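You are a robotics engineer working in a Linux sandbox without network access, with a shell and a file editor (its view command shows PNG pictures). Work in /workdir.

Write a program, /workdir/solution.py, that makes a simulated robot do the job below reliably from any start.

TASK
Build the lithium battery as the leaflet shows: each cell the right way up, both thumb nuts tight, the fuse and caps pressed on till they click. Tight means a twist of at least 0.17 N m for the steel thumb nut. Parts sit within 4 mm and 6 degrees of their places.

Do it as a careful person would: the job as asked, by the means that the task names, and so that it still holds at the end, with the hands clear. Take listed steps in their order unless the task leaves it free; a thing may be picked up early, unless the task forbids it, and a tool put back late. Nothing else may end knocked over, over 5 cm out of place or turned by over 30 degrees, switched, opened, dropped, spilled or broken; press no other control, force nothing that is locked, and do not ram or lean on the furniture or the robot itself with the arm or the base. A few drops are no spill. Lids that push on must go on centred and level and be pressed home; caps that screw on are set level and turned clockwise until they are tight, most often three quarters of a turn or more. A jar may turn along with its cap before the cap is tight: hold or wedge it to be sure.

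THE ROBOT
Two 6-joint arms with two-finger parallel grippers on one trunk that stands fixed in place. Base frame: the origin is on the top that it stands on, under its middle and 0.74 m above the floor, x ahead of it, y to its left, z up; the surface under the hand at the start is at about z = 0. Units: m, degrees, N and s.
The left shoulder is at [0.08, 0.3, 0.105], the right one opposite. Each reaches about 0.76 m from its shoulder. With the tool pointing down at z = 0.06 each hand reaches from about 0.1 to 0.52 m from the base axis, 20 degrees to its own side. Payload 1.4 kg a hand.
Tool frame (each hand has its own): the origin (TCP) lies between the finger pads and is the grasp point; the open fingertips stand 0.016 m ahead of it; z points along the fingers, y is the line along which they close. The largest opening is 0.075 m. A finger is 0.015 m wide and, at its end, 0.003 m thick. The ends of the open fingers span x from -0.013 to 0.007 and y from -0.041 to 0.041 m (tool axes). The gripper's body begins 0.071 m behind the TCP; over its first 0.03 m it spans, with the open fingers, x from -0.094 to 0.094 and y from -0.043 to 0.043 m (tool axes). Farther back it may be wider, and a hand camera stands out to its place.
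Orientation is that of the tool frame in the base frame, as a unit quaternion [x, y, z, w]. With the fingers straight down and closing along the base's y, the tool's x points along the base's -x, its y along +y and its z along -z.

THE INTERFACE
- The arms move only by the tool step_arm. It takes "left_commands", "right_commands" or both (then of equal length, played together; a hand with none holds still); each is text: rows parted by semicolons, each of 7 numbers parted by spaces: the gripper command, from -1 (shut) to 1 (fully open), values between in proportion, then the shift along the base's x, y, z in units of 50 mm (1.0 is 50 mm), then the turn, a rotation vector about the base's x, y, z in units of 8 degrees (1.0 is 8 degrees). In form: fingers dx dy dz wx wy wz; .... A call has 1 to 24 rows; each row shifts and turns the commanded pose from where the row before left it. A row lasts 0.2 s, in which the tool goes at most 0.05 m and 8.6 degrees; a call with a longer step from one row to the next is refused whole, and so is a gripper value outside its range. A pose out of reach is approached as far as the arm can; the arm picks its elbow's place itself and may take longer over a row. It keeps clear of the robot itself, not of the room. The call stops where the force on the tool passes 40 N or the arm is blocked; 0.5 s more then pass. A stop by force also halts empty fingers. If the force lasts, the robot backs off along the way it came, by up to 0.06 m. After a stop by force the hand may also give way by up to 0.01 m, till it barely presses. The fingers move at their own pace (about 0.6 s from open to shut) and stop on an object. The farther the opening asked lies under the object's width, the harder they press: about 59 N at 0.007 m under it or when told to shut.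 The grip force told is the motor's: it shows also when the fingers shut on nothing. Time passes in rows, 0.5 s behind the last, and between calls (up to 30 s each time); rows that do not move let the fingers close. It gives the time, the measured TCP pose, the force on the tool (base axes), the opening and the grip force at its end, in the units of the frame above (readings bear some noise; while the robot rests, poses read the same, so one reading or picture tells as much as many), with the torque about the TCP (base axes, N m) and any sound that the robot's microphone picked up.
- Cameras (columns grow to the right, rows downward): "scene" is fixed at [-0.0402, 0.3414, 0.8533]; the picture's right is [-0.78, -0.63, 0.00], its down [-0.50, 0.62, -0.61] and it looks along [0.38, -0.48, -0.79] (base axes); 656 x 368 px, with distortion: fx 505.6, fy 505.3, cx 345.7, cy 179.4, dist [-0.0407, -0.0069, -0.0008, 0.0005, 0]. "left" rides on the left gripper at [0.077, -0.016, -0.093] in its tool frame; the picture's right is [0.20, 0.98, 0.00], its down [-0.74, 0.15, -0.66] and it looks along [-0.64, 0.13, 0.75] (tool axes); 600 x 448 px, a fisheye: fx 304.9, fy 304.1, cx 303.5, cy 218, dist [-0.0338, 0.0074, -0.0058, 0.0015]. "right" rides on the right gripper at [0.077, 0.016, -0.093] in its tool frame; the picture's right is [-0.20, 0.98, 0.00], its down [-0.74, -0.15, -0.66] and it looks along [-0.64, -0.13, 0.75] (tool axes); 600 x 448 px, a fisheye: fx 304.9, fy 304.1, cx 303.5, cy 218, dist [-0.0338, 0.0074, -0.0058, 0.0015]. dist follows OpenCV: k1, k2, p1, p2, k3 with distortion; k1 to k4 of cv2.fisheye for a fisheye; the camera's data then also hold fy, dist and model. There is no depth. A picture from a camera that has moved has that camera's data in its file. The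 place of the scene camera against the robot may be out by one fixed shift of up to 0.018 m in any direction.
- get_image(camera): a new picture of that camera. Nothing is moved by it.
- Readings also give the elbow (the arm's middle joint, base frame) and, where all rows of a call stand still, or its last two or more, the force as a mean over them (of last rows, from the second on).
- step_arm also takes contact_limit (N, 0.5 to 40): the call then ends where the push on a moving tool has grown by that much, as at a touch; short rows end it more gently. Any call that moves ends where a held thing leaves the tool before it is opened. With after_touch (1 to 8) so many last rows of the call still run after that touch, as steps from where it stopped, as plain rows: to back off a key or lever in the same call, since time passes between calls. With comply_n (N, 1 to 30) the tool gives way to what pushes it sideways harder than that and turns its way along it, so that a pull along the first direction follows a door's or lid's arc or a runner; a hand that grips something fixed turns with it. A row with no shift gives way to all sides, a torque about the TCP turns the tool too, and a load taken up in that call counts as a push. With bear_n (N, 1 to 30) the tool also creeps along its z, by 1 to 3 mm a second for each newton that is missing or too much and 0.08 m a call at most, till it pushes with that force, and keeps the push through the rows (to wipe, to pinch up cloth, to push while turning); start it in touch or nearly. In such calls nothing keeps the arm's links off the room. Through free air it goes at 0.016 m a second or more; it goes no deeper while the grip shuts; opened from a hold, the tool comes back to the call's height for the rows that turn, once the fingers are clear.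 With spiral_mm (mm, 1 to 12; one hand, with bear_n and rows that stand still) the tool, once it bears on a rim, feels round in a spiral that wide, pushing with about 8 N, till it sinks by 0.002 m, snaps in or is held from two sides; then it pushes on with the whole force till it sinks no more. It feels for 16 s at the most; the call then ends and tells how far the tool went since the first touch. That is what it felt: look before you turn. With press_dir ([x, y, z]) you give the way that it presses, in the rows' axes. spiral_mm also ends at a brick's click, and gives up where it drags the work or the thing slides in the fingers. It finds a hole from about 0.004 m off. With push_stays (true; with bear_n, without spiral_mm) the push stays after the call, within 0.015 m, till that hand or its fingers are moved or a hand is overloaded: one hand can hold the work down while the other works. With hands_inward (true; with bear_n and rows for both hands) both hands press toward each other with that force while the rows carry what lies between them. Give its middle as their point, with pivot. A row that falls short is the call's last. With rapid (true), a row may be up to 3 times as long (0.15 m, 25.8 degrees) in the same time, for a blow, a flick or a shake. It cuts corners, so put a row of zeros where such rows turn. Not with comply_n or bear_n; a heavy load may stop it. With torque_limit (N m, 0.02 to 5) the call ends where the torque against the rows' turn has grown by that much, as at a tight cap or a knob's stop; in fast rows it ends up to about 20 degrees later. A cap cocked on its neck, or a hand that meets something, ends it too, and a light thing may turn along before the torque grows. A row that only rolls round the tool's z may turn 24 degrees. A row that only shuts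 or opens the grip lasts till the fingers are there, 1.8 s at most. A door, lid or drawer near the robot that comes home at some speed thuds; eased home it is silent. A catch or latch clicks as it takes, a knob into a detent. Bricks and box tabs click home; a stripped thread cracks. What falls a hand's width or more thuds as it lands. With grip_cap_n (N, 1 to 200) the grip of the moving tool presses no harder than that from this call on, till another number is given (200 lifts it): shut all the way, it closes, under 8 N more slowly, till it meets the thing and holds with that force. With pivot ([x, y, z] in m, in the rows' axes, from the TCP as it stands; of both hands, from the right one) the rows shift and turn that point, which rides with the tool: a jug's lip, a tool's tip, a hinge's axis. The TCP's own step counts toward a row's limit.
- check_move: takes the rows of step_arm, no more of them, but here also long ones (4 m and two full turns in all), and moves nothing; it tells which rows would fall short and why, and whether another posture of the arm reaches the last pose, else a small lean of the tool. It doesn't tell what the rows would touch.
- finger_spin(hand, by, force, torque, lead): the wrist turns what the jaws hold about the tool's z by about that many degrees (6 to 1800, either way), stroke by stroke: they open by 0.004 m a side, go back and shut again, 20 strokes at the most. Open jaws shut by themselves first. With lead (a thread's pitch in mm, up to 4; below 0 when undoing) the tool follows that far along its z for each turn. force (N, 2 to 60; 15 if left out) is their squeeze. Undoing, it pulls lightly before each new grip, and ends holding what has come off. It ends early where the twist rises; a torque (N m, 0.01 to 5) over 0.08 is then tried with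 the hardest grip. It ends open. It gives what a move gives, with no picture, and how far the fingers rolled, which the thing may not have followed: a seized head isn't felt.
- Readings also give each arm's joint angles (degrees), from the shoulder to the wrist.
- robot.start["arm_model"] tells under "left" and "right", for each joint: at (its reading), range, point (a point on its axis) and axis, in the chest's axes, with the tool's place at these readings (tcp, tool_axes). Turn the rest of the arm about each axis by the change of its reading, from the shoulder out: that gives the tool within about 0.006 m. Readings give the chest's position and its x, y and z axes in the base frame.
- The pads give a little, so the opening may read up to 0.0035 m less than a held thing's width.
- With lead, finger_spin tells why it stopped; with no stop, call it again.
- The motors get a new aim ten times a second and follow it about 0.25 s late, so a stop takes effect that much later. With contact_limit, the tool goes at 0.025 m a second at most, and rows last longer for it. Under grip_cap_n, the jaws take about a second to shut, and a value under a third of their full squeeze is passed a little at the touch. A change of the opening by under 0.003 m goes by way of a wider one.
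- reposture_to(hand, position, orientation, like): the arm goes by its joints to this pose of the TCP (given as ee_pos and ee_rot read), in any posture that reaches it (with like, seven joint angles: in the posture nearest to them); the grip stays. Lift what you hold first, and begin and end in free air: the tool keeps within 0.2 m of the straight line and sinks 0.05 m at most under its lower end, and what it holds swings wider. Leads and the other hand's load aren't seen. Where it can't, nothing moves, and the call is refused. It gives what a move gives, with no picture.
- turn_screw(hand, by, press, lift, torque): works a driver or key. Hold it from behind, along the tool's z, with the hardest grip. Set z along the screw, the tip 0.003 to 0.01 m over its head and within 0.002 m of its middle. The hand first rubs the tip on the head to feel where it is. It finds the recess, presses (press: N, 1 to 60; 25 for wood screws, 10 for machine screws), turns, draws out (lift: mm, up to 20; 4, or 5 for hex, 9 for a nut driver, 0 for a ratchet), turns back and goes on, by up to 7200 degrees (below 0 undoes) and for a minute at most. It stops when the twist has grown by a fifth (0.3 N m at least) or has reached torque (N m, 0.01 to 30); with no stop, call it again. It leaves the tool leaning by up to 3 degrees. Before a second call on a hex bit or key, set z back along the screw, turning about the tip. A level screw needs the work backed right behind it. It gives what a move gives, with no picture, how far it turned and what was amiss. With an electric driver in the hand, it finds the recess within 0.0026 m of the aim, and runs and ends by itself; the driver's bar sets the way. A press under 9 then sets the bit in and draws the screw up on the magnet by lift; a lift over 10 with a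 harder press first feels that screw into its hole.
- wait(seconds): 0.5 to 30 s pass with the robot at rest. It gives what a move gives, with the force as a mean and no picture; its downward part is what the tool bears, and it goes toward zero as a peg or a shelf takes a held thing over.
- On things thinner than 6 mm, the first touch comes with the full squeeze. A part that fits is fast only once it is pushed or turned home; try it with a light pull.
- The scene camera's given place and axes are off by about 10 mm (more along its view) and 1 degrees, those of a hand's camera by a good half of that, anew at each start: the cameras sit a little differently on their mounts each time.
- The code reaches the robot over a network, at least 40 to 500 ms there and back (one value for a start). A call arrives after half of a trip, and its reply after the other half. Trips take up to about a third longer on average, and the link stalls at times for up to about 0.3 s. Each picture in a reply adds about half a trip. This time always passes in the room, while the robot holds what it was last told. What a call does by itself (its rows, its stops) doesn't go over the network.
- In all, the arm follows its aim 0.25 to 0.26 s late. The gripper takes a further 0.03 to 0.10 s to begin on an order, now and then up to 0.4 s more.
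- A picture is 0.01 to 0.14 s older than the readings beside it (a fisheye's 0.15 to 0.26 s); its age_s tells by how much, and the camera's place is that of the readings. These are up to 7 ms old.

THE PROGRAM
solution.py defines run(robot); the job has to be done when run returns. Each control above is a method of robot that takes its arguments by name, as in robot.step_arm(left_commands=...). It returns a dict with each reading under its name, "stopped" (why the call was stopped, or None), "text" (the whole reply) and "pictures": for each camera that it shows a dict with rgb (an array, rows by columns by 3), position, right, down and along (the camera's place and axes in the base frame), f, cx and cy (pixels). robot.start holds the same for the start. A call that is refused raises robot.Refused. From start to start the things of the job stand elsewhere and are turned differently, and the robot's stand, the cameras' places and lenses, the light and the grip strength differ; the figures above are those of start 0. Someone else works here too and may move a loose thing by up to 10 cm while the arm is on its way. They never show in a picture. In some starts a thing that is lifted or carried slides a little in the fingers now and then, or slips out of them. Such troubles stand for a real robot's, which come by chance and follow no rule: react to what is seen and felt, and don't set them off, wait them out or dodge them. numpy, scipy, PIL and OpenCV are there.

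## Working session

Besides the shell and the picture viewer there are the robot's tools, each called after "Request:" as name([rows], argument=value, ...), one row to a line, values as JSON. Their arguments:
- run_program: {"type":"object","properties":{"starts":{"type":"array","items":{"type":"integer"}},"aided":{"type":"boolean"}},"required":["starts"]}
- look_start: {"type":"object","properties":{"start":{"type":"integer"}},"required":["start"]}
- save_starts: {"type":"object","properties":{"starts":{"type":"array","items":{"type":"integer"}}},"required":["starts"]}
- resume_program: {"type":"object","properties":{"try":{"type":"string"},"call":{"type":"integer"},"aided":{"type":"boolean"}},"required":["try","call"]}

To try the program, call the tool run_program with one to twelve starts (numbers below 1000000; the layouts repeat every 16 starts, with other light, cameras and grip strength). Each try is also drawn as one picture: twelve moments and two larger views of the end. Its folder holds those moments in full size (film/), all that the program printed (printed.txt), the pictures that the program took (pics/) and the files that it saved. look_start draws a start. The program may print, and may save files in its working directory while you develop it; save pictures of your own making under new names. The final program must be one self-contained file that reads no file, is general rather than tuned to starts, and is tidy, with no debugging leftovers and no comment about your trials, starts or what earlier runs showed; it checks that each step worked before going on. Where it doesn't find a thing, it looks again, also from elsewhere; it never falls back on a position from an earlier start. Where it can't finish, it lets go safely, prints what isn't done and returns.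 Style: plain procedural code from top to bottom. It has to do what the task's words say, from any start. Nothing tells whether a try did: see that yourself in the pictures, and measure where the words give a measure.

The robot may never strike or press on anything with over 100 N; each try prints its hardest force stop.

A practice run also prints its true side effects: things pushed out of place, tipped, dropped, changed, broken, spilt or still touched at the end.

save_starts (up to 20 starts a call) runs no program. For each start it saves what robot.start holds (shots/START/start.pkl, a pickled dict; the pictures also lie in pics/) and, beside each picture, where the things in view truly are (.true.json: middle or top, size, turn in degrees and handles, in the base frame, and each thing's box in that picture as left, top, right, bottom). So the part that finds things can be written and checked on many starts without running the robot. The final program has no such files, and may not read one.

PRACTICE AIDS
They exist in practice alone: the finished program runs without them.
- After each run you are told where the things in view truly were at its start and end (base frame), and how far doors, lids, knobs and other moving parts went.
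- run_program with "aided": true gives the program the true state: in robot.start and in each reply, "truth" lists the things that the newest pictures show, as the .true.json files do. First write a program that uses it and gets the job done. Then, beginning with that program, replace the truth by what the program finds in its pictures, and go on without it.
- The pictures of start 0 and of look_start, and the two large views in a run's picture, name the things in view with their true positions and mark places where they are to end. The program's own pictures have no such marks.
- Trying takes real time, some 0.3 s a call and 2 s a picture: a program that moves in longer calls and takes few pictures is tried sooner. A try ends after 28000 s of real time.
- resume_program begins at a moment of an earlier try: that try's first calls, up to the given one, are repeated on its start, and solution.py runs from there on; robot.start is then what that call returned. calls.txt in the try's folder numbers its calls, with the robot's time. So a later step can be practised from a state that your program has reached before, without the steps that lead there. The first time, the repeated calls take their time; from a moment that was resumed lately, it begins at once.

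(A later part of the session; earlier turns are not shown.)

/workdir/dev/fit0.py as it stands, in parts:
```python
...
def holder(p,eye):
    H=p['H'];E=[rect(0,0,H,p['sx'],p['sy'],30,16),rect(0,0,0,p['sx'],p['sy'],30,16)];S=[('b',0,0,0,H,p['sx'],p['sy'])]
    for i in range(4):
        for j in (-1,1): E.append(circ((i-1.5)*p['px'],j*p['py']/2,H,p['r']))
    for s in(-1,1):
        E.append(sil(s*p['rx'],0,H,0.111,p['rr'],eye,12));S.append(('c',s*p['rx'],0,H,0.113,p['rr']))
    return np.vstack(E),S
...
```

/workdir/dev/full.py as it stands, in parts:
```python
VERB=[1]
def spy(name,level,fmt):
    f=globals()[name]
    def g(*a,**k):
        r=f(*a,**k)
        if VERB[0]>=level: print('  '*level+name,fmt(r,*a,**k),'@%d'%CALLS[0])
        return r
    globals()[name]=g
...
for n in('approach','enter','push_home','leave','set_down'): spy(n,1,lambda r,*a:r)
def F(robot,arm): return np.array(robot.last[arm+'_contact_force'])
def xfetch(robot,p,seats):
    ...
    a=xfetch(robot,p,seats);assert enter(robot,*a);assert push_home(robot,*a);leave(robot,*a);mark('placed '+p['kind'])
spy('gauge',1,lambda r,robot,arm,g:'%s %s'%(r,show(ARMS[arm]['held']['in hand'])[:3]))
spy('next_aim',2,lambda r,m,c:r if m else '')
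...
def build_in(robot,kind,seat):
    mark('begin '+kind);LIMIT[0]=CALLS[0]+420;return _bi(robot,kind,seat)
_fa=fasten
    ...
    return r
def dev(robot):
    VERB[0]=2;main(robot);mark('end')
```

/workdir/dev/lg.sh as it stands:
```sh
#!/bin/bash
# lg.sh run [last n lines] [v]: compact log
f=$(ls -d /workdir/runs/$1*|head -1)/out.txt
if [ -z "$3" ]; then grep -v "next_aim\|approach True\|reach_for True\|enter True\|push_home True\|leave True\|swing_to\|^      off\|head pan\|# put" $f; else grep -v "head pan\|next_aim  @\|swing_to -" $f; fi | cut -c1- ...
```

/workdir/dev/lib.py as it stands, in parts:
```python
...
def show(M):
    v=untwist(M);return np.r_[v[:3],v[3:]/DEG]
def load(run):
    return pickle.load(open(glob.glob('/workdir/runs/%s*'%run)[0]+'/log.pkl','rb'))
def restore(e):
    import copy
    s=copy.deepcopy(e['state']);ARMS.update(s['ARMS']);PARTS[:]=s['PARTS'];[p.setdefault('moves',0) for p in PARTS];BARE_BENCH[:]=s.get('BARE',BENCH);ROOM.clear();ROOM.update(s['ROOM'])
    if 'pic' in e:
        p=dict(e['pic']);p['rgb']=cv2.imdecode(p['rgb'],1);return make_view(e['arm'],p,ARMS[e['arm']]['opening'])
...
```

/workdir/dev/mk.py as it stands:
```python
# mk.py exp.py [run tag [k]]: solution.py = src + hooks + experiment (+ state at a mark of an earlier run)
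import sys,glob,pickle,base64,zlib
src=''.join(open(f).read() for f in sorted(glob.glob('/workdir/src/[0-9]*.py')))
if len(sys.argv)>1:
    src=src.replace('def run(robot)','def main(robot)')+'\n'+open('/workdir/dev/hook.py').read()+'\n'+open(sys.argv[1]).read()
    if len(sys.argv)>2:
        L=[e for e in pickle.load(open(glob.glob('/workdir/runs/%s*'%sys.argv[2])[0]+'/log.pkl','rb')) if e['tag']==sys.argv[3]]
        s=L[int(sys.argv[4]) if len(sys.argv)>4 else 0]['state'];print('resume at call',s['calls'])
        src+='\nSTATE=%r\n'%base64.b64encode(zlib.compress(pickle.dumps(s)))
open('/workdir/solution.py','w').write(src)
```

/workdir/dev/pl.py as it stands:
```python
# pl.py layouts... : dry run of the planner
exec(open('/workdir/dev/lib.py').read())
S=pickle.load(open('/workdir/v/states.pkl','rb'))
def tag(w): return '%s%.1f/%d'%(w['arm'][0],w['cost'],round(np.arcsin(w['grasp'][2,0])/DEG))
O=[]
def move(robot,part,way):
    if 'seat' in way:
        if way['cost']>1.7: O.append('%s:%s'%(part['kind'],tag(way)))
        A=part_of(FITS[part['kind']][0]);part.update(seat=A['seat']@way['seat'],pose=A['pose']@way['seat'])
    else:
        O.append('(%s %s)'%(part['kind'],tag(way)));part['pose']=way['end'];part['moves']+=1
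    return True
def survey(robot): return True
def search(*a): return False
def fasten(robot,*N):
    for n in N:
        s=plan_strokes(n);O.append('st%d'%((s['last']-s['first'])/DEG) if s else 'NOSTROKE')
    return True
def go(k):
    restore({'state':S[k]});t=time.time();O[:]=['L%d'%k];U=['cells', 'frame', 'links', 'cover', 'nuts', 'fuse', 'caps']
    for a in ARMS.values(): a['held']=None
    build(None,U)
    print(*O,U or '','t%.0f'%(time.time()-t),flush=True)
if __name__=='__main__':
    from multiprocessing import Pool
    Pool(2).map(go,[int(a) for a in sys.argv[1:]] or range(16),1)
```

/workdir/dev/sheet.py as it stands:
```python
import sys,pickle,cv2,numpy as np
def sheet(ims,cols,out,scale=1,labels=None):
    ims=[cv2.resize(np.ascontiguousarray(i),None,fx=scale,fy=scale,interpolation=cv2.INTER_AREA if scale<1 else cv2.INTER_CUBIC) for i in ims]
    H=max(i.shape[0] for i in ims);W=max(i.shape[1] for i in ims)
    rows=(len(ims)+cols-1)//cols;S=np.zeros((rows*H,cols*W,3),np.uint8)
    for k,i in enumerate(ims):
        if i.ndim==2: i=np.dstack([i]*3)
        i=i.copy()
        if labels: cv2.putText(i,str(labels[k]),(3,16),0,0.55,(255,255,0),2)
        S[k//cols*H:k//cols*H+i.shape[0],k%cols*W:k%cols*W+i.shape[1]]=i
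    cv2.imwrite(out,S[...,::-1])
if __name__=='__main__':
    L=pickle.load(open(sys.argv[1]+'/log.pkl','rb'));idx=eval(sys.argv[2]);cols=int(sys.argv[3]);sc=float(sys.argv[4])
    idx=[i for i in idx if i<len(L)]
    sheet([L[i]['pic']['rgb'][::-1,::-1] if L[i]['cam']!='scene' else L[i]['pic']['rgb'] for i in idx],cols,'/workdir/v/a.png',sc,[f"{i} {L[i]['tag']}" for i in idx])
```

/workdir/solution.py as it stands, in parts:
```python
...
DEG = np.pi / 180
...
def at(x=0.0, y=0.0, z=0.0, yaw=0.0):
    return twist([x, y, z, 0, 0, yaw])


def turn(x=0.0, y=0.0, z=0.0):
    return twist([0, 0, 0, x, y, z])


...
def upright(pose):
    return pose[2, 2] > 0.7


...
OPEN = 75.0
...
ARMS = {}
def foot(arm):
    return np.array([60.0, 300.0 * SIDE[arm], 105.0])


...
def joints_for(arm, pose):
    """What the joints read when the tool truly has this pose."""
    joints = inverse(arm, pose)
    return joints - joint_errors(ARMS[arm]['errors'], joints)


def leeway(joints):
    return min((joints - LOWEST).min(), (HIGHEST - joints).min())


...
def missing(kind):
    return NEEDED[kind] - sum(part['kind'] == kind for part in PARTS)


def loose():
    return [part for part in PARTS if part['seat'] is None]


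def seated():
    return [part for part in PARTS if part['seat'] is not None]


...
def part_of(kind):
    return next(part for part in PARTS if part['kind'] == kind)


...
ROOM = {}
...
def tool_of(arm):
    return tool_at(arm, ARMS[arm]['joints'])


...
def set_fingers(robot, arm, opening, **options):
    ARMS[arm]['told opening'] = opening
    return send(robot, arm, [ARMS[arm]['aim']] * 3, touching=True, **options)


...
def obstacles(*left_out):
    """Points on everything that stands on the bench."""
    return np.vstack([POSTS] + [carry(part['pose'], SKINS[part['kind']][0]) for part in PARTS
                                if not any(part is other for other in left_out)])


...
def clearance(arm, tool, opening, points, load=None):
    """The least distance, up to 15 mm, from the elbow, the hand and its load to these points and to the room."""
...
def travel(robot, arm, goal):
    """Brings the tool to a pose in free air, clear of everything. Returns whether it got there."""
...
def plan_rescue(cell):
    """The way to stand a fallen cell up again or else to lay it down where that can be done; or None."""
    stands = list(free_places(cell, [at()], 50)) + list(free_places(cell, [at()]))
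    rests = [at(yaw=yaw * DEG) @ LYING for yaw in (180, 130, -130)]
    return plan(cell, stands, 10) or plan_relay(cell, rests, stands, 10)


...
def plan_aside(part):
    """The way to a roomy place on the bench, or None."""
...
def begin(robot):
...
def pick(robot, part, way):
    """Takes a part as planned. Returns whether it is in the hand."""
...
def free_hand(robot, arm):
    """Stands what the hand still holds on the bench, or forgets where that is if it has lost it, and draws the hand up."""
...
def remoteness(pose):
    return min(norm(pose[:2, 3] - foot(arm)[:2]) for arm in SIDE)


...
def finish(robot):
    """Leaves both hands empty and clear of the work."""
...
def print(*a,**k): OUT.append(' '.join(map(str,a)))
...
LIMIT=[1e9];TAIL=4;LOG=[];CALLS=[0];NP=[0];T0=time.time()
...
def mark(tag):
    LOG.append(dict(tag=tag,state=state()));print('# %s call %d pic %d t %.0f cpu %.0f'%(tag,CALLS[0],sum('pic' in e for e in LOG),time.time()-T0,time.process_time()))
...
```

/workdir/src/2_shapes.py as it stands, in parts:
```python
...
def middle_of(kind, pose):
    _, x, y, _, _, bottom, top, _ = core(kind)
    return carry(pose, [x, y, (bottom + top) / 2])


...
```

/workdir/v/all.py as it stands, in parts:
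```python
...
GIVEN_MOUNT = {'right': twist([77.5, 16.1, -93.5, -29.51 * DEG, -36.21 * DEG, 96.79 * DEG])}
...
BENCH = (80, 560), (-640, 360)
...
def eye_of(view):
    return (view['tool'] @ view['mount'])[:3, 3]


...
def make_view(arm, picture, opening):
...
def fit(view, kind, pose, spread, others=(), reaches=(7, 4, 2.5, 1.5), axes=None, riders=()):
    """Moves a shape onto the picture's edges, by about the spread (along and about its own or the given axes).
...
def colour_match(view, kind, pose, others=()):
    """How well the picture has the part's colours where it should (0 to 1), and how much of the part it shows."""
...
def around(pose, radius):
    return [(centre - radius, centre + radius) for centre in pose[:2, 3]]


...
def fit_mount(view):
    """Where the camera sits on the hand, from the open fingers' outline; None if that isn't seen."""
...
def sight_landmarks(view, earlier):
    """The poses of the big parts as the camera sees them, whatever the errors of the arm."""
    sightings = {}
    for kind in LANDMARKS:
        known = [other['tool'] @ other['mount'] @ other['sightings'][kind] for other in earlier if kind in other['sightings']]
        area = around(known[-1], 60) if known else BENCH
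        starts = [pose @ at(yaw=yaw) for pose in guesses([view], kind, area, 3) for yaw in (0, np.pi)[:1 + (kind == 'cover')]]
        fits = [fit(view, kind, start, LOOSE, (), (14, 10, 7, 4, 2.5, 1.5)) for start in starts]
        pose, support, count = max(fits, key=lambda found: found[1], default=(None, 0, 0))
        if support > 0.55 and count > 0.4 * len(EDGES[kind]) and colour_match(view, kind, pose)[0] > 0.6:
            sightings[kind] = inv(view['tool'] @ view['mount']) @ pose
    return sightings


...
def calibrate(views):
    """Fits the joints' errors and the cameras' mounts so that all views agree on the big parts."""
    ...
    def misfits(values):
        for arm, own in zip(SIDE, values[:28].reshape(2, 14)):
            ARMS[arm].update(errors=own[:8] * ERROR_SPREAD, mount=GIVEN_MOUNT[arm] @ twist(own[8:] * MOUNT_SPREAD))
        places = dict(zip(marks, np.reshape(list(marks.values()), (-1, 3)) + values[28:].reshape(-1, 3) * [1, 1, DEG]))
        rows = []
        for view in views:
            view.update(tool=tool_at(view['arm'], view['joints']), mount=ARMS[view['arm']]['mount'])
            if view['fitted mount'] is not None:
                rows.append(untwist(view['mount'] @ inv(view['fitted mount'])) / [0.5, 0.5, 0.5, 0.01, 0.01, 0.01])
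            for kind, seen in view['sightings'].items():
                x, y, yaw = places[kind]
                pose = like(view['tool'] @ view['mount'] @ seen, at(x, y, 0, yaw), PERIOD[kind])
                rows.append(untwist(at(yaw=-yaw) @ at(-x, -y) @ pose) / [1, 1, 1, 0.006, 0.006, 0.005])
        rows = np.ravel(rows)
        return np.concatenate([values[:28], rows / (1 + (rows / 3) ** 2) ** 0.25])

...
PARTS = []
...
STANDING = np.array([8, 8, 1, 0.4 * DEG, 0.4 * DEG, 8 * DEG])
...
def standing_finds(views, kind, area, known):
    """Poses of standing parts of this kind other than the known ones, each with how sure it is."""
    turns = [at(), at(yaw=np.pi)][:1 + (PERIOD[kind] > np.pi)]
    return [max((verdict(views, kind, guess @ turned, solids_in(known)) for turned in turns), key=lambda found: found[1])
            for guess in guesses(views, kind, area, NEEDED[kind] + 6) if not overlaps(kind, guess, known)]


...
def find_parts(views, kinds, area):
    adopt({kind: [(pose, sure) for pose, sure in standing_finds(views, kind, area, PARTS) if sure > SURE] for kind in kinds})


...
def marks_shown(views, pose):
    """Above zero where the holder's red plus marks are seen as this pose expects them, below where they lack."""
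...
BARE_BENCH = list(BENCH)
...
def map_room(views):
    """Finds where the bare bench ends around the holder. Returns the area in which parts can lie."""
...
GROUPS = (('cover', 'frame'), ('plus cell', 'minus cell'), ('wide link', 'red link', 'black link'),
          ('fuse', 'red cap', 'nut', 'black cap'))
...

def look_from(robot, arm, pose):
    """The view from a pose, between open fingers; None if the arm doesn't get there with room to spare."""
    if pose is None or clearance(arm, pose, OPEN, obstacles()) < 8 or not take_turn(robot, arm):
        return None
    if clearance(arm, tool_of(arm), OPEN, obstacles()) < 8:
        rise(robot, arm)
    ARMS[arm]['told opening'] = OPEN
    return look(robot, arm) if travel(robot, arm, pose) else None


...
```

```bash
cd /workdir; python3 - <<'E'
s=open('dev/full.py').read()
a=s.index('def F(robot');b=s.index("spy('gauge'")
s=s[:a]+s[b:]
s=s.replace("LIMIT[0]=CALLS[0]+420","LIMIT[0]=CALLS[0]+900")
s=s.replace("def dev(robot):","""def lie(p): return '%s(%.0f,%.0f lean%.0f)'%(p['kind'],*p['pose'][:2,3],np.arccos(np.clip(p['pose'][2,2],-1,1))/DEG)
_ad=adopt
def adopt(finds):
    r=_ad(finds)
    if r and ROOM and seated(): print('  adopt',*map(lie,r),'@%d'%CALLS[0])
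    return r
_fo=forget
def forget(p):
    import sys
    n=sys._getframe(1).f_code.co_name
    if n not in('make_way','look_closer'): print('  forget',lie(p),n,'@%d'%CALLS[0])
    _fo(p)
spy('plan_rescue',1,lambda r,p:'%s %s'%(lie(p),r and '%s c%.2f lean%.0f'%(r['arm'],r['cost'],np.arccos(np.clip(r['end'][2,2],-1,1))/DEG)))
spy('make_way',1,lambda r,*a:r[0] and lie(r[0]));spy('came_out',1,lambda r,*a:r)
def dev(robot):""")
open('dev/full.py','w').write(s)
open('dev/e12.py','w').write(s+'''
def drop(robot,kind,tilt,height):
    for p in sorted((q for q in loose() if q['kind']==kind and upright(q['pose'])),key=lambda q:remoteness(q['pose'])):
        way=plan_aside(p)
        if way: break
    else: print('no way to drop',kind);return
    arm=way['arm']
    if pick(robot,p,way):
        tool=at(z=height)@way['end']@inv(p['in hand']);out=tool[:2,3]-foot(arm)[:2];axis=np.array([out[1],-out[0],0])/norm(out)
        for t in (tilt,tilt-15,tilt-30,0):
            g=tool.copy();g[:3,:3]=turn(*axis*t*DEG)[:3,:3]@tool[:3,:3]
            if leeway(joints_for(arm,g))>2*DEG and clearance(arm,g,40,obstacles(p),(kind,p['in hand']))>8 and travel(robot,arm,g): break
        print('dropping at tilt',t);set_fingers(robot,arm,OPEN);ARMS[arm]['held']=None;forget(p)
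    place=tool_of(arm);free_hand(robot,arm);mark('dropped '+kind);search(robot,arm,place)
    for _ in range(5):
        L=[q for q in loose() if not upright(q['pose'])]
        if not L: break
        mark('rescue');way=plan_rescue(L[0])
        if not way: break
        move(robot,L[0],way)
    print('RESULT',kind,'missing',missing(kind),'fallen',[lie(q) for q in loose() if not upright(q['pose'])],'@%d'%CALLS[0])
def dev(robot):
    VERB[0]=1;begin(robot);assert survey(robot);LIMIT[0]=700
    k=int(part_of('holder')['pose'][1,3]/40)%2
    for kind in (('red cap','plus cell','nut','red link','fuse'),('fuse','black link','black cap','minus cell','nut'))[k]:
        drop(robot,kind,75,55)
    finish(robot);mark('end')
''')
E
export OMP_NUM_THREADS=1; python3 dev/mk.py dev/e12.py; python3 -c "import ast;ast.parse(open('solution.py').read())"; (python3 dev/pl.py > v/pl.txt 2>&1 &)
```

```text
(no output)
```

Request:
run_program(starts=[0,1,6,9])

```text
start 0: the program ran to its end; ended at 587 s after 226 calls; force stops 0; side effects: none; picture: runs/042_start0/film.png
truly, at the start (base frame, m): 
truly, at the end (base frame, m): 
RESULT fuse missing 0 fallen [] @223
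  free_hand None @224
  free_hand None @225
# end call 226 pic 69 t 529 cpu 94

start 1: the program ran to its end; ended at 764 s after 263 calls; force stops 0; side effects: none; picture: runs/042_start1/film.png
truly, at the start (base frame, m): 
truly, at the end (base frame, m): 
RESULT fuse missing 0 fallen ['fuse(91,-2 lean90)'] @259
  free_hand None @260
  free_hand None @261
# end call 263 pic 87 t 693 cpu 131

start 6: the program ran to its end; ended at 415 s after 139 calls; force stops 0; side effects: none; picture: runs/042_start6/film.png
truly, at the start (base frame, m): 
truly, at the end (base frame, m): 
RESULT nut missing 0 fallen ['minus cell(198,189 lean90)'] @136
  free_hand None @137
  free_hand None @138
# end call 139 pic 45 t 430 cpu 126

start 9: the program ran to its end; ended at 183 s after 65 calls; force stops 0; side effects: none; picture: runs/042_start9/film.png
truly, at the start (base frame, m): 
truly, at the end (base frame, m): 
  survey False [('holder', 365, -336), ('frame', 94, -484), ('cover', 468, -557), ('plus cell', 409, -176), ('minus cell', 469, -142), ('plus cell', 382, -30), ('plus cell', 352, -104), ('plus cell', 
Traceback (most recent call last):
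  File "solution.py", line 2215, in run
    dev(w)
    ~~~^^^
  File "solution.py", line 2296, in dev
    VERB[0]=1;begin(robot);assert survey(robot);LIMIT[0]=700
```

```bash
cd /workdir; cat v/pl.txt; for s in 0 1 6; do echo == $s; W=170 dev/lg.sh 042_start$s | grep -v "free_hand"; done; W=900 dev/lg.sh 042_start9 | head -8
```

```text
L1 (plus cell l1.2/0) st240 st142  t28
L0 (wide link r0.9/-8) (red link l1.0/-8) st135 st240  t29
L2 (fuse r0.8/0) (wide link r0.8/0) st232 st239  t29
L3 (plus cell l1.2/0) (frame r1.4/0) (red link l0.9/0) (cover r1.1/-16) st195 st239  t49
L4 (minus cell l1.1/0) st240 st157  t28
L5 (fuse r0.8/0) (plus cell l1.1/0) st232 st255  t28
L7 (red link l0.9/10) st240 st239  t35
L6 (minus cell l1.2/0) (frame r1.5/10) (red link l0.9/-24) st225 st232  t67
L9 (fuse r0.8/0) st232 st232  t36
L10 (black link r0.9/10) st157 st239  t30
L11 frame:r1.8/-24 st232 st232  t54
A red link could not be put in.
L8 (fuse r0.8/0) ['links', 'cover', 'nuts', 'fuse', 'caps'] t135
L12 (fuse r0.8/0) frame:r1.8/-8 st240 st240  t57
A black cap could not be put in.
L13 (minus cell l1.2/0) (cover r1.0/-16) st239 st165 ['caps'] t76
L14 st239 st157  t54
L15 st239 st240  t32
== 0
  survey True [('holder', 364, -90), ('frame', 261, -358), ('cover', 444, -327), ('plus cell', 443, 45), ('minus cell', 397, 99), ('plus cell', 308, 107), ('plus cell', 3
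  pick True red cap right c0.83 tilt-0 w19.6 [-0.3 -0.2 -1.   0.  -0.   0. ] @37
dropping at tilt 0
  forget red cap(223,-108 lean4) drop @39
# dropped red cap call 40 pic 15 t 112 cpu 19
  adopt red cap(462,177 lean90) @42
  adopt red cap(137,3 lean0) @53
  adopt red cap(139,0 lean0) @57
  search True @57
RESULT red cap missing 0 fallen [] @57
  pick True plus cell left c0.83 tilt-0 w31.0 [-0.1  0.1 -0.1  0.   0.  -0. ] @69
dropping at tilt 0
  forget plus cell(226,26 lean14) drop @71
# dropped plus cell call 72 pic 25 t 189 cpu 28
  adopt plus cell(199,181 lean90) @74
  adopt plus cell(199,180 lean90) @76
  search True @76
# rescue call 76 pic 27 t 203 cpu 32
  plan_rescue plus cell(199,180 lean90) left c4.41 lean20 @76
  pick True plus cell left c4.41 tilt-90 w30.8 [ 0.  -0.1  1.   0.  -0.5  0.3] @86
  forget plus cell(234,11 lean20) set_down @96
  set_down True @96
  adopt plus cell(240,14 lean1) @99
  adopt plus cell(238,12 lean0) @101
  search True @101
RESULT plus cell missing 0 fallen [] @101
  pick True nut left c1.48 tilt-32 w21.9 [-1.3  0.1 -0.5 -0.  -0.4  0. ] @116
dropping at tilt 0
  forget nut(226,-176 lean1) drop @119
# dropped nut call 120 pic 39 t 281 cpu 41
  adopt nut(213,197 lean0) @122
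  adopt nut(213,196 lean0) @124
  search True @124
RESULT nut missing 0 fallen [] @124
  pick True red link left c0.84 tilt-0 w12.5 [-0.7 -0.1 -0.7  0.  -0.2  1. ] @136
dropping at tilt 60
  forget red link(475,197 lean9) drop @139
# dropped red link call 140 pic 45 t 325 cpu 56
  adopt red link(204,42 lean101) @143
  adopt red link(200,41 lean100) @145
  search True @145
# rescue call 145 pic 47 t 344 cpu 67
  plan_rescue red link(200,41 lean100) right c1.29 lean20 @145
  pick True red link right c1.29 tilt55 w12.5 [ 0.7  0.1 -0.6 -0.   0.3 -0.5] @159
  forget red link(348,-270 lean20) set_down @169
  set_down True @169
  adopt red link(345,-269 lean0) @173
  adopt red link(345,-269 lean0) @175
  search True @175
RESULT red link missing 0 fallen [] @175
  pick True fuse right c0.83 tilt-0 w15.9 [-0.2 -0.1 -0.6  0.  -0.   0. ] @186
dropping at tilt 60
  forget fuse(265,-126 lean5) drop @189
# dropped fuse call 190 pic 59 t 446 cpu 83
  adopt fuse(226,-62 lean90) @192
  adopt fuse(225,-61 lean90) @194
  search True @194
# rescue call 194 pic 61 t 459 cpu 87
  plan_rescue fuse(225,-61 lean90) right c1.68 lean0 @194
  pick True fuse right c1.68 tilt45 w20.9 [-0.1  0.2  0.4 -0.   0.1  0.1] @207
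  forget fuse(260,-160 lean0) set_down @217
  set_down True @217
  adopt fuse(262,-165 lean0) @221
  adopt fuse(261,-164 lean0) @223
  search True @223
RESULT fuse missing 0 fallen [] @223
# end call 226 pic 69 t 529 cpu 94
== 1
  survey True [('holder', 411, -246), ('frame', 210, -443), ('cover', 457, -454), ('plus cell', 335, -122), ('plus cell', 481, 110), ('plus cell', 364, 13), ('minus cell'
  pick True red cap right c0.83 tilt-0 w19.6 [-0.5  0.1  0.6 -0.   0.  -0. ] @87
dropping at tilt 60
  forget red cap(264,-208 lean5) drop @90
# dropped red cap call 91 pic 37 t 281 cpu 61
  adopt red cap(235,-344 lean0) @99
  adopt red cap(243,-349 lean90) @101
  search True @101
# rescue call 101 pic 42 t 301 cpu 66
  plan_rescue red cap(243,-349 lean90) right c0.90 lean90 @101
  pick True red cap right c0.90 tilt90 w20.0 [-0.5  0.1 -0.6 -0.  -0.3  0.1] @112
  forget red cap(248,60 lean90) set_down @122
  set_down True @122
  adopt red cap(265,68 lean0) @125
  adopt red cap(258,69 lean0) @129
  search True @129
RESULT red cap missing 0 fallen [] @129
  pick True plus cell right c0.85 tilt-0 w30.7 [-0.6  0.3 -1.  -0.   0.   0. ] @141
dropping at tilt 75
  forget plus cell(343,-118 lean14) drop @144
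# dropped plus cell call 145 pic 54 t 378 cpu 76
  adopt plus cell(207,-92 lean90) @147
  adopt plus cell(207,-92 lean90) @149
  search True @149
# rescue call 149 pic 56 t 390 cpu 81
  plan_rescue plus cell(207,-92 lean90) right c1.95 lean20 @149
  pick True plus cell right c1.95 tilt-85 w31.2 [ 1.2  0.2 -0.  -0.   0.1 -0.5] @160
  forget plus cell(314,-329 lean20) set_down @171
  set_down True @171
  adopt plus cell(313,-331 lean0) @174
  adopt plus cell(312,-331 lean0) @176
  search True @176
RESULT plus cell missing 0 fallen [] @176
  pick True nut right c0.83 tilt-0 w22.9 [-0.4 -0.   0.2 -0.   0.1  0. ] @186
dropping at tilt 60
  forget nut(212,-191 lean5) drop @189
# dropped nut call 190 pic 68 t 489 cpu 92
  adopt nut(223,-27 lean44) @193
  adopt nut(225,-27 lean44) @195
  search True @195
# rescue call 195 pic 70 t 507 cpu 98
  plan_rescue nut(225,-27 lean44) right c1.44 lean0 @195
  pick True nut right c1.44 tilt-30 w22.4 [-1.4 -0.2  0.9  0.  -0.2  0.1] @210
  forget nut(200,-220 lean0) set_down @220
  set_down True @220
  adopt nut(199,-230 lean0) @223
  adopt nut(199,-228 lean0) @225
  search True @225
RESULT nut missing 0 fallen [] @225
  reach_for False @228
  pick False red link right c0.83 tilt-0 w27.2  @228
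# dropped red link call 229 pic 79 t 603 cpu 117
  search True @232
RESULT red link missing 0 fallen [] @232
  pick True fuse left c0.83 tilt-0 w21.2 [ 3.  -0.1 -3.5 -0.1  1.7 -0. ] @248
dropping at tilt 60
  forget fuse(336,-80 lean12) drop @251
# dropped fuse call 252 pic 84 t 660 cpu 120
  adopt fuse(91,-2 lean90) @259
  search True @259
# rescue call 259 pic 87 t 676 cpu 123
  plan_rescue fuse(91,-2 lean90) None @259
RESULT fuse missing 0 fallen ['fuse(91,-2 lean90)'] @259
# end call 263 pic 87 t 693 cpu 131
== 6
  survey True [('holder', 379, -148), ('frame', 225, -368), ('cover', 408, -387), ('plus cell', 498, -72), ('minus cell', 417, 120), ('plus cell', 357, 98), ('minus cell'
  pick True fuse right c0.84 tilt-0 w16.0 [-0.5  0.3 -0.3 -0.  -0.2  0.2] @40
dropping at tilt 0
  forget fuse(283,-101 lean2) drop @42
# dropped fuse call 43 pic 17 t 122 cpu 23
  adopt fuse(217,-198 lean0) @45
  adopt fuse(216,-195 lean0) @47
  search True @47
RESULT fuse missing 0 fallen [] @47
  pick True black link right c0.84 tilt-0 w12.6 [ 0.3 -0.1  1.6  0.   0.5 -0.3] @58
dropping at tilt 0
  forget black link(499,-207 lean9) drop @61
# dropped black link call 62 pic 23 t 177 cpu 35
  adopt black link(136,2 lean0) @72
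  adopt black link(140,1 lean0) @75
  search True @75
RESULT black link missing 0 fallen [] @75
  pick True black cap left c0.89 tilt-0 w19.4 [ 0.   0.3 -1.  -0.   0.2 -0. ] @91
dropping at tilt 0
  forget black cap(193,-130 lean10) drop @94
# dropped black cap call 95 pic 32 t 313 cpu 87
  adopt black cap(296,182 lean0) @97
  adopt black cap(295,181 lean0) @99
  search True @99
RESULT black cap missing 0 fallen [] @99
  pick True minus cell left c0.83 tilt-0 w31.0 [ 0.2  0.2  0.8  0.  -0.1  0. ] @109
dropping at tilt 0
  forget minus cell(156,129 lean17) drop @112
# dropped minus cell call 113 pic 38 t 341 cpu 92
  adopt minus cell(198,189 lean90) @115
  search True @115
# rescue call 115 pic 39 t 345 cpu 94
  plan_rescue minus cell(198,189 lean90) None @115
RESULT minus cell missing 0 fallen ['minus cell(198,189 lean90)'] @115
  pick True nut left c0.83 tilt-0 w22.6 [-0.4  0.2 -0.5 -0.   0.  -0. ] @127
dropping at tilt 0
  forget nut(212,-77 lean7) drop @131
# dropped nut call 132 pic 43 t 385 cpu 104
  adopt nut(356,181 lean0) @134
  adopt nut(353,179 lean0) @136
  search True @136
# rescue call 136 pic 45 t 396 cpu 108
  plan_rescue minus cell(198,189 lean90) None @136
RESULT nut missing 0 fallen ['minus cell(198,189 lean90)'] @136
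# end call 139 pic 45 t 430 cpu 126
  survey False [('holder', 365, -336), ('frame', 94, -484), ('cover', 468, -557), ('plus cell', 409, -176), ('minus cell', 469, -142), ('plus cell', 382, -30), ('plus cell', 352, -104), ('plus cell', 192, -241), ('minus cell', 270, -150), ('minus cell', 328, -166), ('wide link', 490, -265), ('red link', 185, -168), ('black link', 372, -501), ('nut', 277, -209), ('nut', 263, -266), ('red cap', 235, -305), ('black cap', 273, -453), ('fuse', 279, -323)] @65
Traceback (most recent call last):
  File "solution.py", line 2215, in run
    dev(w)
    ~~~^^^
  File "solution.py", line 2296, in dev
    VERB[0]=1;begin(robot);assert survey(robot);LIMIT[0]=700
                                  ~~~~~~^^^^^^^
```

```bash
cd /workdir; export OMP_NUM_THREADS=1; for s in 78 79 83 85 89; do echo == $s; W=200 dev/lg.sh 041_start$s 4; done; grep -h "survey" runs/041_start*/out.txt | grep -o "survey [A-Za-z]*\|@[0-9]*$" | paste - - ; cat dev/map.py; R=042 RAW=1 CROP=0,600,0,448 python3 dev/multi.py 3 0.33 9:2,4,6,8,10,12,14,16,18
```

```text
== 78
    assert CALLS[0]<LIMIT[0],'dev limit'
           ^^^^^^^^^^^^^^^^^
AssertionError: dev limit

== 79
  free_hand None @657
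  free_hand None @658
Not done: links, cover, nuts, fuse, caps
# end call 660 pic 234 t 1549 cpu 208
== 83
  free_hand None @494
  free_hand None @495
Not done: cells, frame, links, cover, nuts, fuse, caps
# end call 496 pic 168 t 1307 cpu 193
== 85
    assert CALLS[0]<LIMIT[0],'dev limit'
           ^^^^^^^^^^^^^^^^^
AssertionError: dev limit

== 89
  File "solution.py", line 1263, in top_of_stack
    return next(part for part in map(part_of, LANDMARKS[::-1]) if part['seat'] is not None)
StopIteration

survey True	@29
survey True	@27
survey True	@29
survey True	@78
survey True	@27
survey True	@29
survey True	@29
survey True	@29
survey True	@29
survey True	@29
survey True	@31
survey True	@27
# map.py run:tag[:k] ... : plan view of the believed state
exec(open('/workdir/dev/lib.py').read())
def plan_map(extra=()):
    im=np.full((620,1100,3),255,np.uint8);px=lambda p:(np.c_[450-p[:,1],640-p[:,0]]).astype(np.int32)
    for a in SIDE: cv2.circle(im,tuple(px(foot(a)[None])[0]),55,(150,150,150),2);cv2.circle(im,tuple(px(foot(a)[None])[0]),450,(200,200,200),1)
    g=level_grid(np.arange(20,640,4.),np.arange(-650,450,4.),5).reshape(-1,3)
    for pl in ROOM.values():
        for u in px(g[(g@pl[:,:3].T+pl[:,3]).max(1)<0]): im[np.clip(u[1],0,619),np.clip(u[0],0,1099)]=0
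    for p in PARTS:
        for pr in SHAPES[p['kind']]: cv2.polylines(im,[px(carry(p['pose'],corners(pr,0)))],True,(0,0,200) if p['seat'] is None else (0,130,0),1)
        if p['seat'] is None: cv2.putText(im,p['kind'],tuple(px(p['pose'][None,:3,3])[0]+[12,-12]),0,0.5,(200,0,0),1)
    for t,o in extra:
        for pr in (PALM,CAMERA,WRIST_BODY): cv2.polylines(im,[cv2.convexHull(px(carry(t,np.vstack([corners(pr,pr[5]),corners(pr,pr[6])]))))],True,(200,0,200),1)
    return im
if __name__=='__main__':
  ims=[];lab=[]
  for a in sys.argv[1:]:
    r,c=a.split(':');L=load(os.environ['R']+'_start'+r);e=min(L,key=lambda e:abs(e['state']['calls']-int(c)));restore({'state':e['state']});ims.append(plan_map([(tool_of(a),30) for a in SIDE]));lab.append(a)
  sheet(ims,2,'/workdir/v/a.png',0.7,lab)
```

View /workdir/v/a.png

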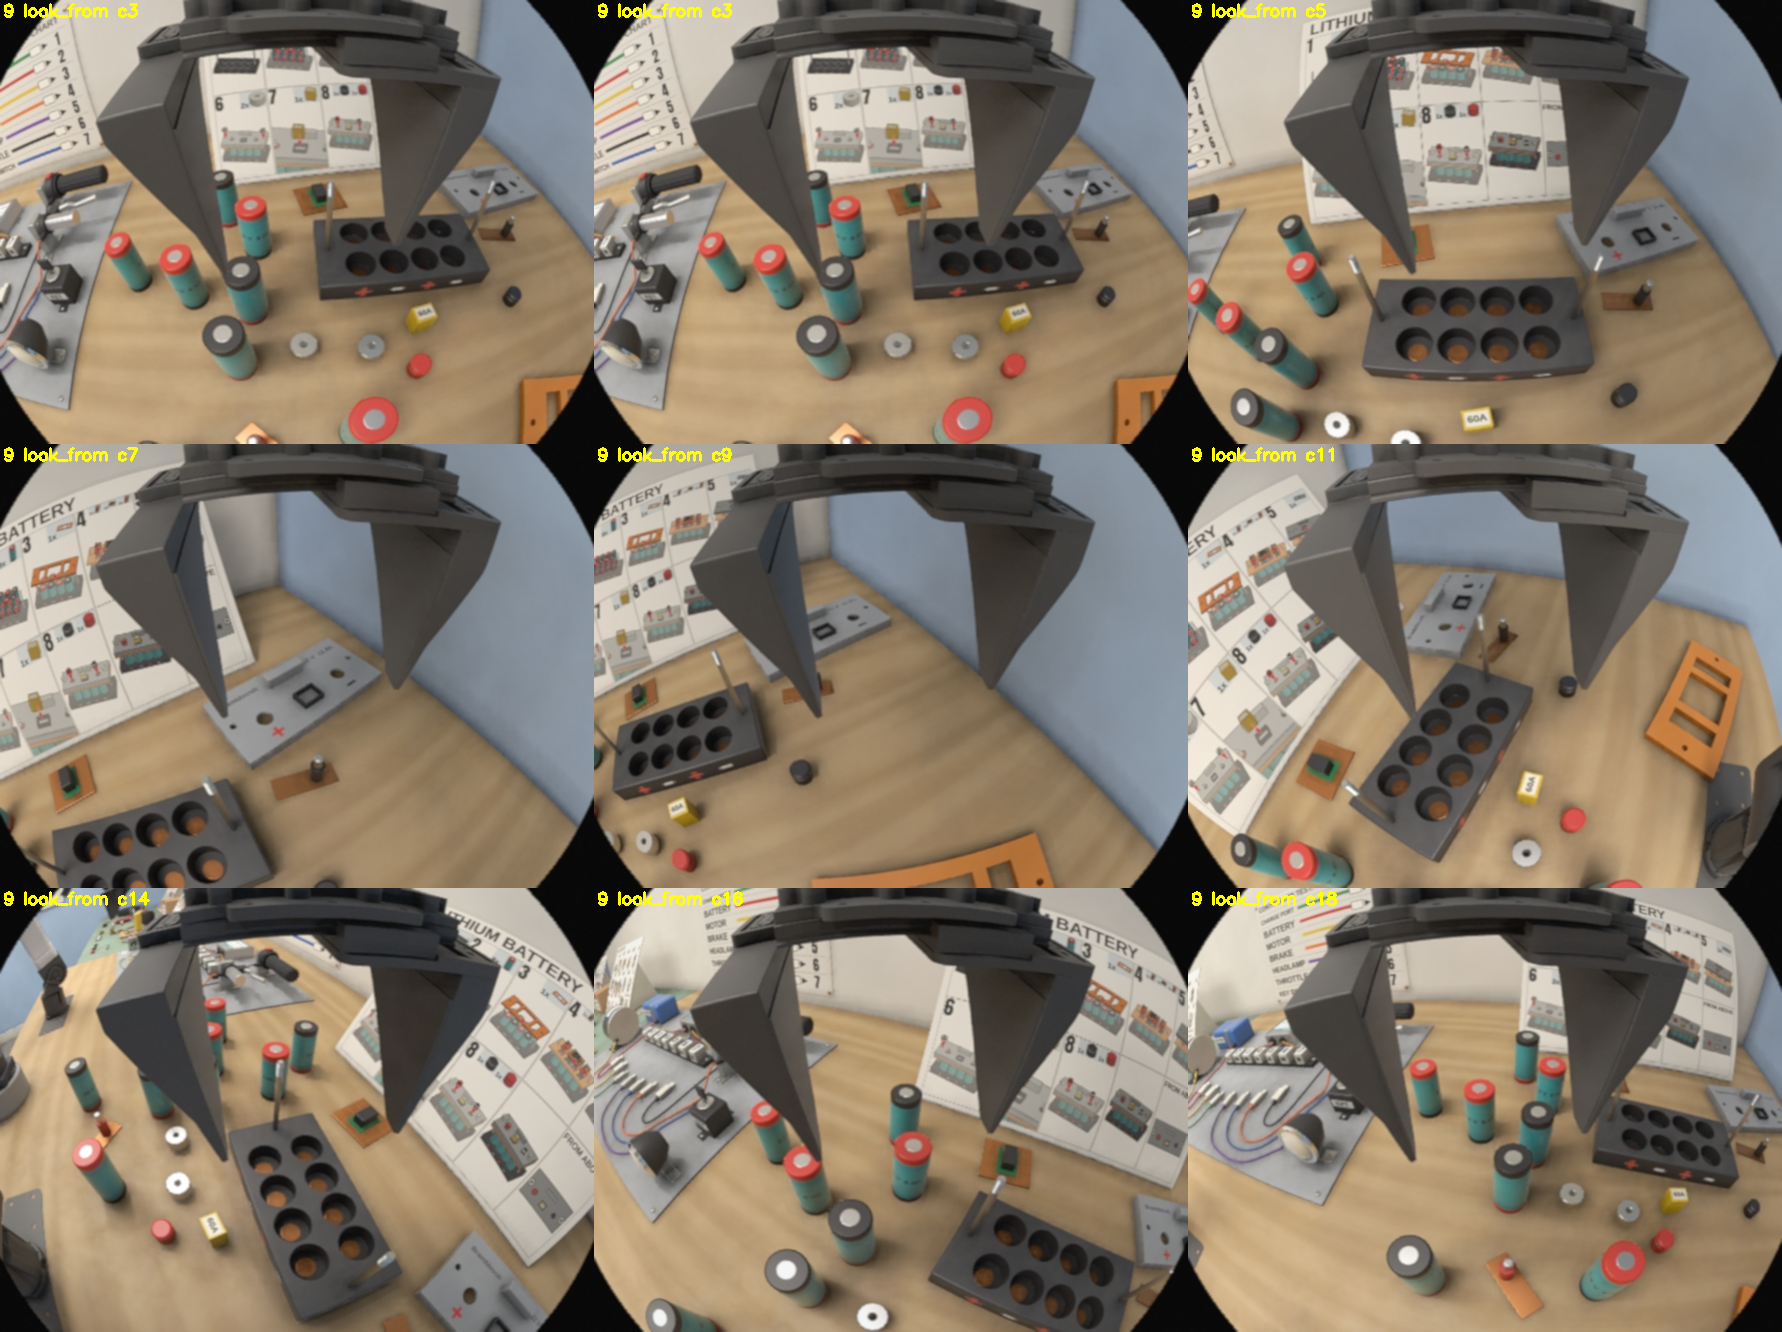

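```bash
cd /workdir; export OMP_NUM_THREADS=1; cat > dev/sv.py <<'E'
# sv.py run: replay of the survey's finding
exec(open('/workdir/dev/lib.py').read())
def replay(run,n=None):
    L=load(run);E=[e for e in L if 'pic' in e and e['tag']=='look_from' and e['state']['calls']<(n or 30)]
    restore(E[0]);PARTS.clear();ROOM.clear();views=[]
    for e in E:
        arm=e['arm'];p=dict(e['pic']);p['rgb']=cv2.imdecode(p['rgb'],1)
        if views and views[-1]['arm']!=arm: calibrate(views)
        view=make_view(arm,p,e['state']['ARMS'][arm]['opening'])
        mounts = [other['fitted mount'] for other in views if other['arm'] == arm and other['fitted mount'] is not None]
        view['fitted mount'] = fit_mount(view) if len(mounts) < 3 else None
        if view['fitted mount'] is not None and not mounts: ARMS[arm]['mount'] = view['mount'] = view['fitted mount']
        view['sightings'] = sight_landmarks(view, views);views.append(view)
    calibrate(views);return views
if __name__=='__main__':
    views=replay(sys.argv[1],int(sys.argv[2]))
    find_parts(views, ['holder'], BENCH);holder = part_of('holder')
    find_parts(views, GROUPS[0], around(holder['pose'], 400));BARE_BENCH[:] = map_room(views);print(len(views),BARE_BENCH)
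    for kinds in GROUPS[1:]:
        for k in kinds: print(k,[(*p[:2,3].round().astype(int).tolist(),round(float(s),2)) for p,s in standing_finds(views,k,BARE_BENCH,PARTS)])
        find_parts(views, kinds, BARE_BENCH)
    print(marks_shown(views, holder['pose']), marks_shown(views, holder['pose'] @ at(yaw=np.pi)))
    pickle.dump((views,PARTS,ARMS),open('/workdir/v/sv.pkl','wb'))
E
python3 dev/sv.py 042_start9 24 & python3 dev/sv.py 042_start1 29; wait; grep -h survey runs/041_start89/out.txt runs/041_start81/out.txt runs/042_start1/out.txt
```

```text
9 [(60, np.float64(612.0)), (np.float64(-700.8951912977484), np.float64(51.104808702251546))]
plus cell [(193, -241, 0.47), (386, -30, 0.59), (358, -103, 0.55), (411, -177, 0.63)]
minus cell [(330, -166, 0.33), (471, -143, 0.53), (273, -150, 0.36), (174, -92, 0.23), (577, -437, 0.08), (576, -420, 0.06), (81, -124, 0.04), (168, -646, 0.01), (344, 51, 0.06)]
wide link [(490, -266, 0.64)]
red link [(187, -167, 0.62), (205, -151, 0.28), (372, -501, 0.3), (493, -290, 0.15), (489, -246, 0.13)]
black link [(372, -501, 0.58), (493, -290, 0.15), (187, -167, 0.33), (473, -268, 0.21), (489, -246, 0.13), (366, -525, 0.27)]
fuse [(280, -323, 0.46)]
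red cap [(235, -306, 0.53)]
nut [(264, -266, 0.63), (278, -208, 0.68), (538, -259, 0.28), (536, -232, 0.22), (185, -71, 0.18)]
black cap [(273, -453, 0.63)]
0 3.5937911686498953
12 [(60, np.float64(632.0)), (np.float64(-719.6842420571371), np.float64(160.31575794286292))]
plus cell [(384, -113, 0.31), (329, -123, 0.37), (362, 11, 0.16), (507, 77, 0.26)]
minus cell [(320, 72, 0.12), (277, -11, 0.34), (410, -55, 0.21), (349, 132, 0.07), (278, 142, 0.06), (315, 94, 0.2), (120, -321, 0.03), (120, -244, 0.03), (408, 155, 0.05)]
wide link []
red link []
black link [(132, -148, 0.12)]
fuse [(329, -72, 0.19)]
red cap [(260, -205, 0.55)]
nut [(263, -165, 0.69), (209, -189, 0.7), (546, -128, 0.27), (550, -102, 0.24), (547, -85, 0.27), (537, -55, 0.16), (528, -270, 0.12)]
black cap [(271, -264, 0.58)]
0.0 2.0548985168253715
  survey True [('holder', 365, -334), ('frame', 94, -483), ('cover', 469, -555), ('plus cell', 192, -239), ('plus cell', 388, -29), ('minus cell', 472, -149), ('plus cell', 410, -175), ('plus cell', 358, -100), ('minus cell', 327, -164), ('minus cell', 271, -148), ('minus cell', 181, -93), ('red link', 185, -166), ('black link', 373, -499), ('wide link', 490, -263), ('nut', 277, -207), ('nut', 263, -265), ('black cap', 273, -451), ('red cap', 235, -304), ('fuse', 280, -321)] @27
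  survey True [('holder', 411, -248), ('frame', 209, -443), ('cover', 456, -456), ('plus cell', 483, 104), ('plus cell', 359, 7), ('minus cell', 410, -59), ('minus cell', 276, -19), ('plus cell', 330, -128), ('plus cell', 386, -117), ('minus cell', 415, 46), ('minus cell', 311, 85), ('black link', 485, -2), ('red link', 178, 31), ('wide link', 142, -128), ('nut', 264, -171), ('nut', 210, -191), ('black cap', 272, -266), ('red cap', 261, -207), ('fuse', 329, -77)] @78
  survey True [('holder', 411, -246), ('frame', 210, -443), ('cover', 457, -454), ('plus cell', 335, -122), ('plus cell', 481, 110), ('plus cell', 364, 13), ('minus cell', 279, -13), ('plus cell', 385, -115), ('minus cell', 413, 51), ('minus cell', 311, 91), ('minus cell', 412, -57), ('red link', 177, 27), ('wide link', 143, -132), ('black link', 489, 0), ('nut', 210, -190), ('black cap', 271, -265), ('nut', 263, -166), ('red cap', 260, -206), ('fuse', 331, -74)] @75
```

```bash
cd /workdir; export OMP_NUM_THREADS=1; cat > dev/sv2.py <<'E'
__name__='x';exec(open('/workdir/dev/sv.py').read())
views=replay(sys.argv[1],int(sys.argv[2]));kind=sys.argv[3];g=at(float(sys.argv[4]),float(sys.argv[5]))
for a in ARMS: print(a,ARMS[a]['errors']/DEG,show(inv(GIVEN_MOUNT[a])@ARMS[a]['mount']))
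for v in views:
    p,s,_=fit(v,kind,g,STANDING,[],(6,4,2.5,1.5),at(*middle_of(kind,g)));m=colour_match(v,kind,p,[])
    print(v['arm'],eye_of(v).round(),v['fitted mount'] is not None,{k:show(v['tool']@v['mount']@s_).round(1).tolist() for k,s_ in v['sightings'].items()},p[:3,3].round(),'%.2f %.2f %.2f'%(s,*m))
E
python3 dev/sv2.py 042_start9 24 'minus cell' 178 -92 > v/a.txt & python3 dev/sv2.py 042_start1 29 'plus cell' 362 11; wait; cat v/a.txt
```

```text
left [0. 0. 0. 0. 0. 0. 0. 0.] [-1.55 -5.64 -3.24 -0.09  0.15 -0.32]
right [-0.   -0.87  0.21  0.19 -2.03  0.41  0.54  0.04] [-4.23  3.22 -0.12 -0.86  0.14  0.06]
right [ 173. -200.  271.] True {'holder': [411.1, -245.3, 0.6, 0.0, -0.2, 154.9], 'frame': [212.0, -442.9, -0.8, -0.1, -0.2, 154.4]} [360.  11.   0.] 0.85 0.83 1.00
right [ 243. -243.  269.] True {'holder': [410.5, -246.4, 1.1, 0.4, 0.1, 154.7], 'frame': [211.0, -443.1, -0.2, -0.1, 0.1, 154.2], 'cover': [457.7, -452.6, -0.2, -0.1, -0.0, -86.9]} [361.  10.  -0.] 0.87 0.84 1.00
right [ 267. -349.  269.] True {'holder': [411.8, -245.0, -0.9, 0.2, 1.0, 154.6], 'frame': [211.4, -442.0, 0.7, 0.2, 0.5, 154.2], 'cover': [458.2, -451.1, 0.1, -0.5, -0.1, -86.8]} [362.  11.   0.] 0.00 0.00 0.00
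right [ 132. -365.  268.] False {'holder': [411.5, -245.1, -1.7, 0.3, 1.0, 154.7], 'frame': [211.4, -442.0, 0.2, 0.3, 0.6, 154.2], 'cover': [457.6, -450.9, -0.3, -0.7, 0.1, -86.7]} [362.  11.   0.] 0.00 0.00 0.00
right [ 258. -154.  277.] False {'holder': [410.7, -243.8, 1.6, 0.4, 0.4, 154.8], 'frame': [211.8, -441.2, 1.4, 0.4, 0.2, 154.1], 'cover': [458.2, -449.7, 1.2, -0.2, -0.1, -86.7]} [362.  11.   0.] 0.00 0.00 0.00
right [ 282. -344.  268.] False {'holder': [411.1, -245.3, -0.1, 0.4, 0.2, 154.9], 'cover': [459.4, -451.1, -2.1, -0.0, -0.2, -86.7]} [359.  12.   0.] 0.85 0.83 0.92
right [ 258. -154.  267.] False {'holder': [410.6, -243.6, 0.8, 0.7, -0.8, 154.8]} [360.  12.   0.] 0.81 0.86 0.70
right [127. -90. 273.] False {'holder': [410.5, -244.7, 0.1, 0.7, -1.0, 154.8], 'cover': [458.6, -451.3, -3.7, 0.3, 0.7, -86.9]} [362.  11.   1.] 0.79 0.84 1.00
left [238.  63. 260.] True {} [364.  11.   0.] 0.09 0.28 1.00
left [ 83.  47. 270.] True {} [356.  12.  -0.] 0.12 0.11 1.00
left [240. -38. 236.] True {} [363.  15.   0.] 0.13 0.18 1.00
right [ 208. -225.  265.] False {'holder': [410.1, -244.6, 1.4, 0.6, -0.3, 154.9], 'cover': [458.8, -450.3, -1.5, 0.3, 0.3, -86.6]} [360.  12.   1.] 0.85 0.86 1.00
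left [0. 0. 0. 0. 0. 0. 0. 0.] [ -0.32   1.24 -10.74   0.07   0.02  -0.12]
right [ 0.   -0.49  0.06  0.23  0.08 -3.23  0.39  0.01] [ 8.49 -3.4   1.67 -0.29  0.03 -0.13]
right [ 173. -196.  264.] True {'holder': [365.7, -335.9, 0.3, 0.4, -0.2, 83.4], 'cover': [468.6, -557.5, -1.2, -0.1, 0.3, -83.8]} [178. -92.   0.] 0.00 0.00 0.00
right [ 242. -320.  259.] True {'holder': [366.0, -336.9, 0.4, 0.3, 0.3, 83.0], 'cover': [467.9, -558.4, -0.0, -0.4, 0.1, -84.1]} [178. -92.   0.] 0.00 0.00 0.00
right [ 267. -420.  259.] True {'holder': [367.5, -335.4, -1.9, -0.2, -0.1, 83.2], 'cover': [467.7, -557.3, 1.6, -0.8, 0.1, -84.0]} [178. -92.   0.] 0.00 0.00 0.00
right [ 131. -442.  262.] False {'holder': [366.3, -336.1, -1.2, -0.1, 0.9, 83.1], 'cover': [467.8, -558.2, 0.9, -1.0, -0.1, -83.9]} [178. -92.   0.] 0.00 0.00 0.00
right [ 265. -229.  267.] False {'holder': [365.4, -334.9, 0.7, 0.2, 0.7, 83.2], 'frame': [94.5, -484.4, 1.5, -0.4, 0.5, 66.5], 'cover': [467.6, -555.4, 2.5, -0.8, -0.0, -83.8]} [178. -92.   0.] 0.00 0.00 0.00
right [ 278. -425.  265.] False {'holder': [365.8, -335.6, 0.3, 0.4, 0.6, 83.2]} [174. -92.   1.] 0.84 0.49 1.00
right [ 255. -231.  262.] False {'holder': [365.5, -334.7, 0.1, 1.2, -0.2, 83.4]} [174. -92.   0.] 0.76 0.38 0.35
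right [ 124. -164.  263.] False {'holder': [366.9, -336.6, -1.9, 0.8, -0.2, 83.1], 'cover': [468.6, -556.8, -4.1, 0.3, 0.7, -83.9]} [176. -94.   0.] 0.58 0.27 1.00
left [232. -10. 269.] True {} [178. -92.   0.] 0.00 0.00 0.00
```

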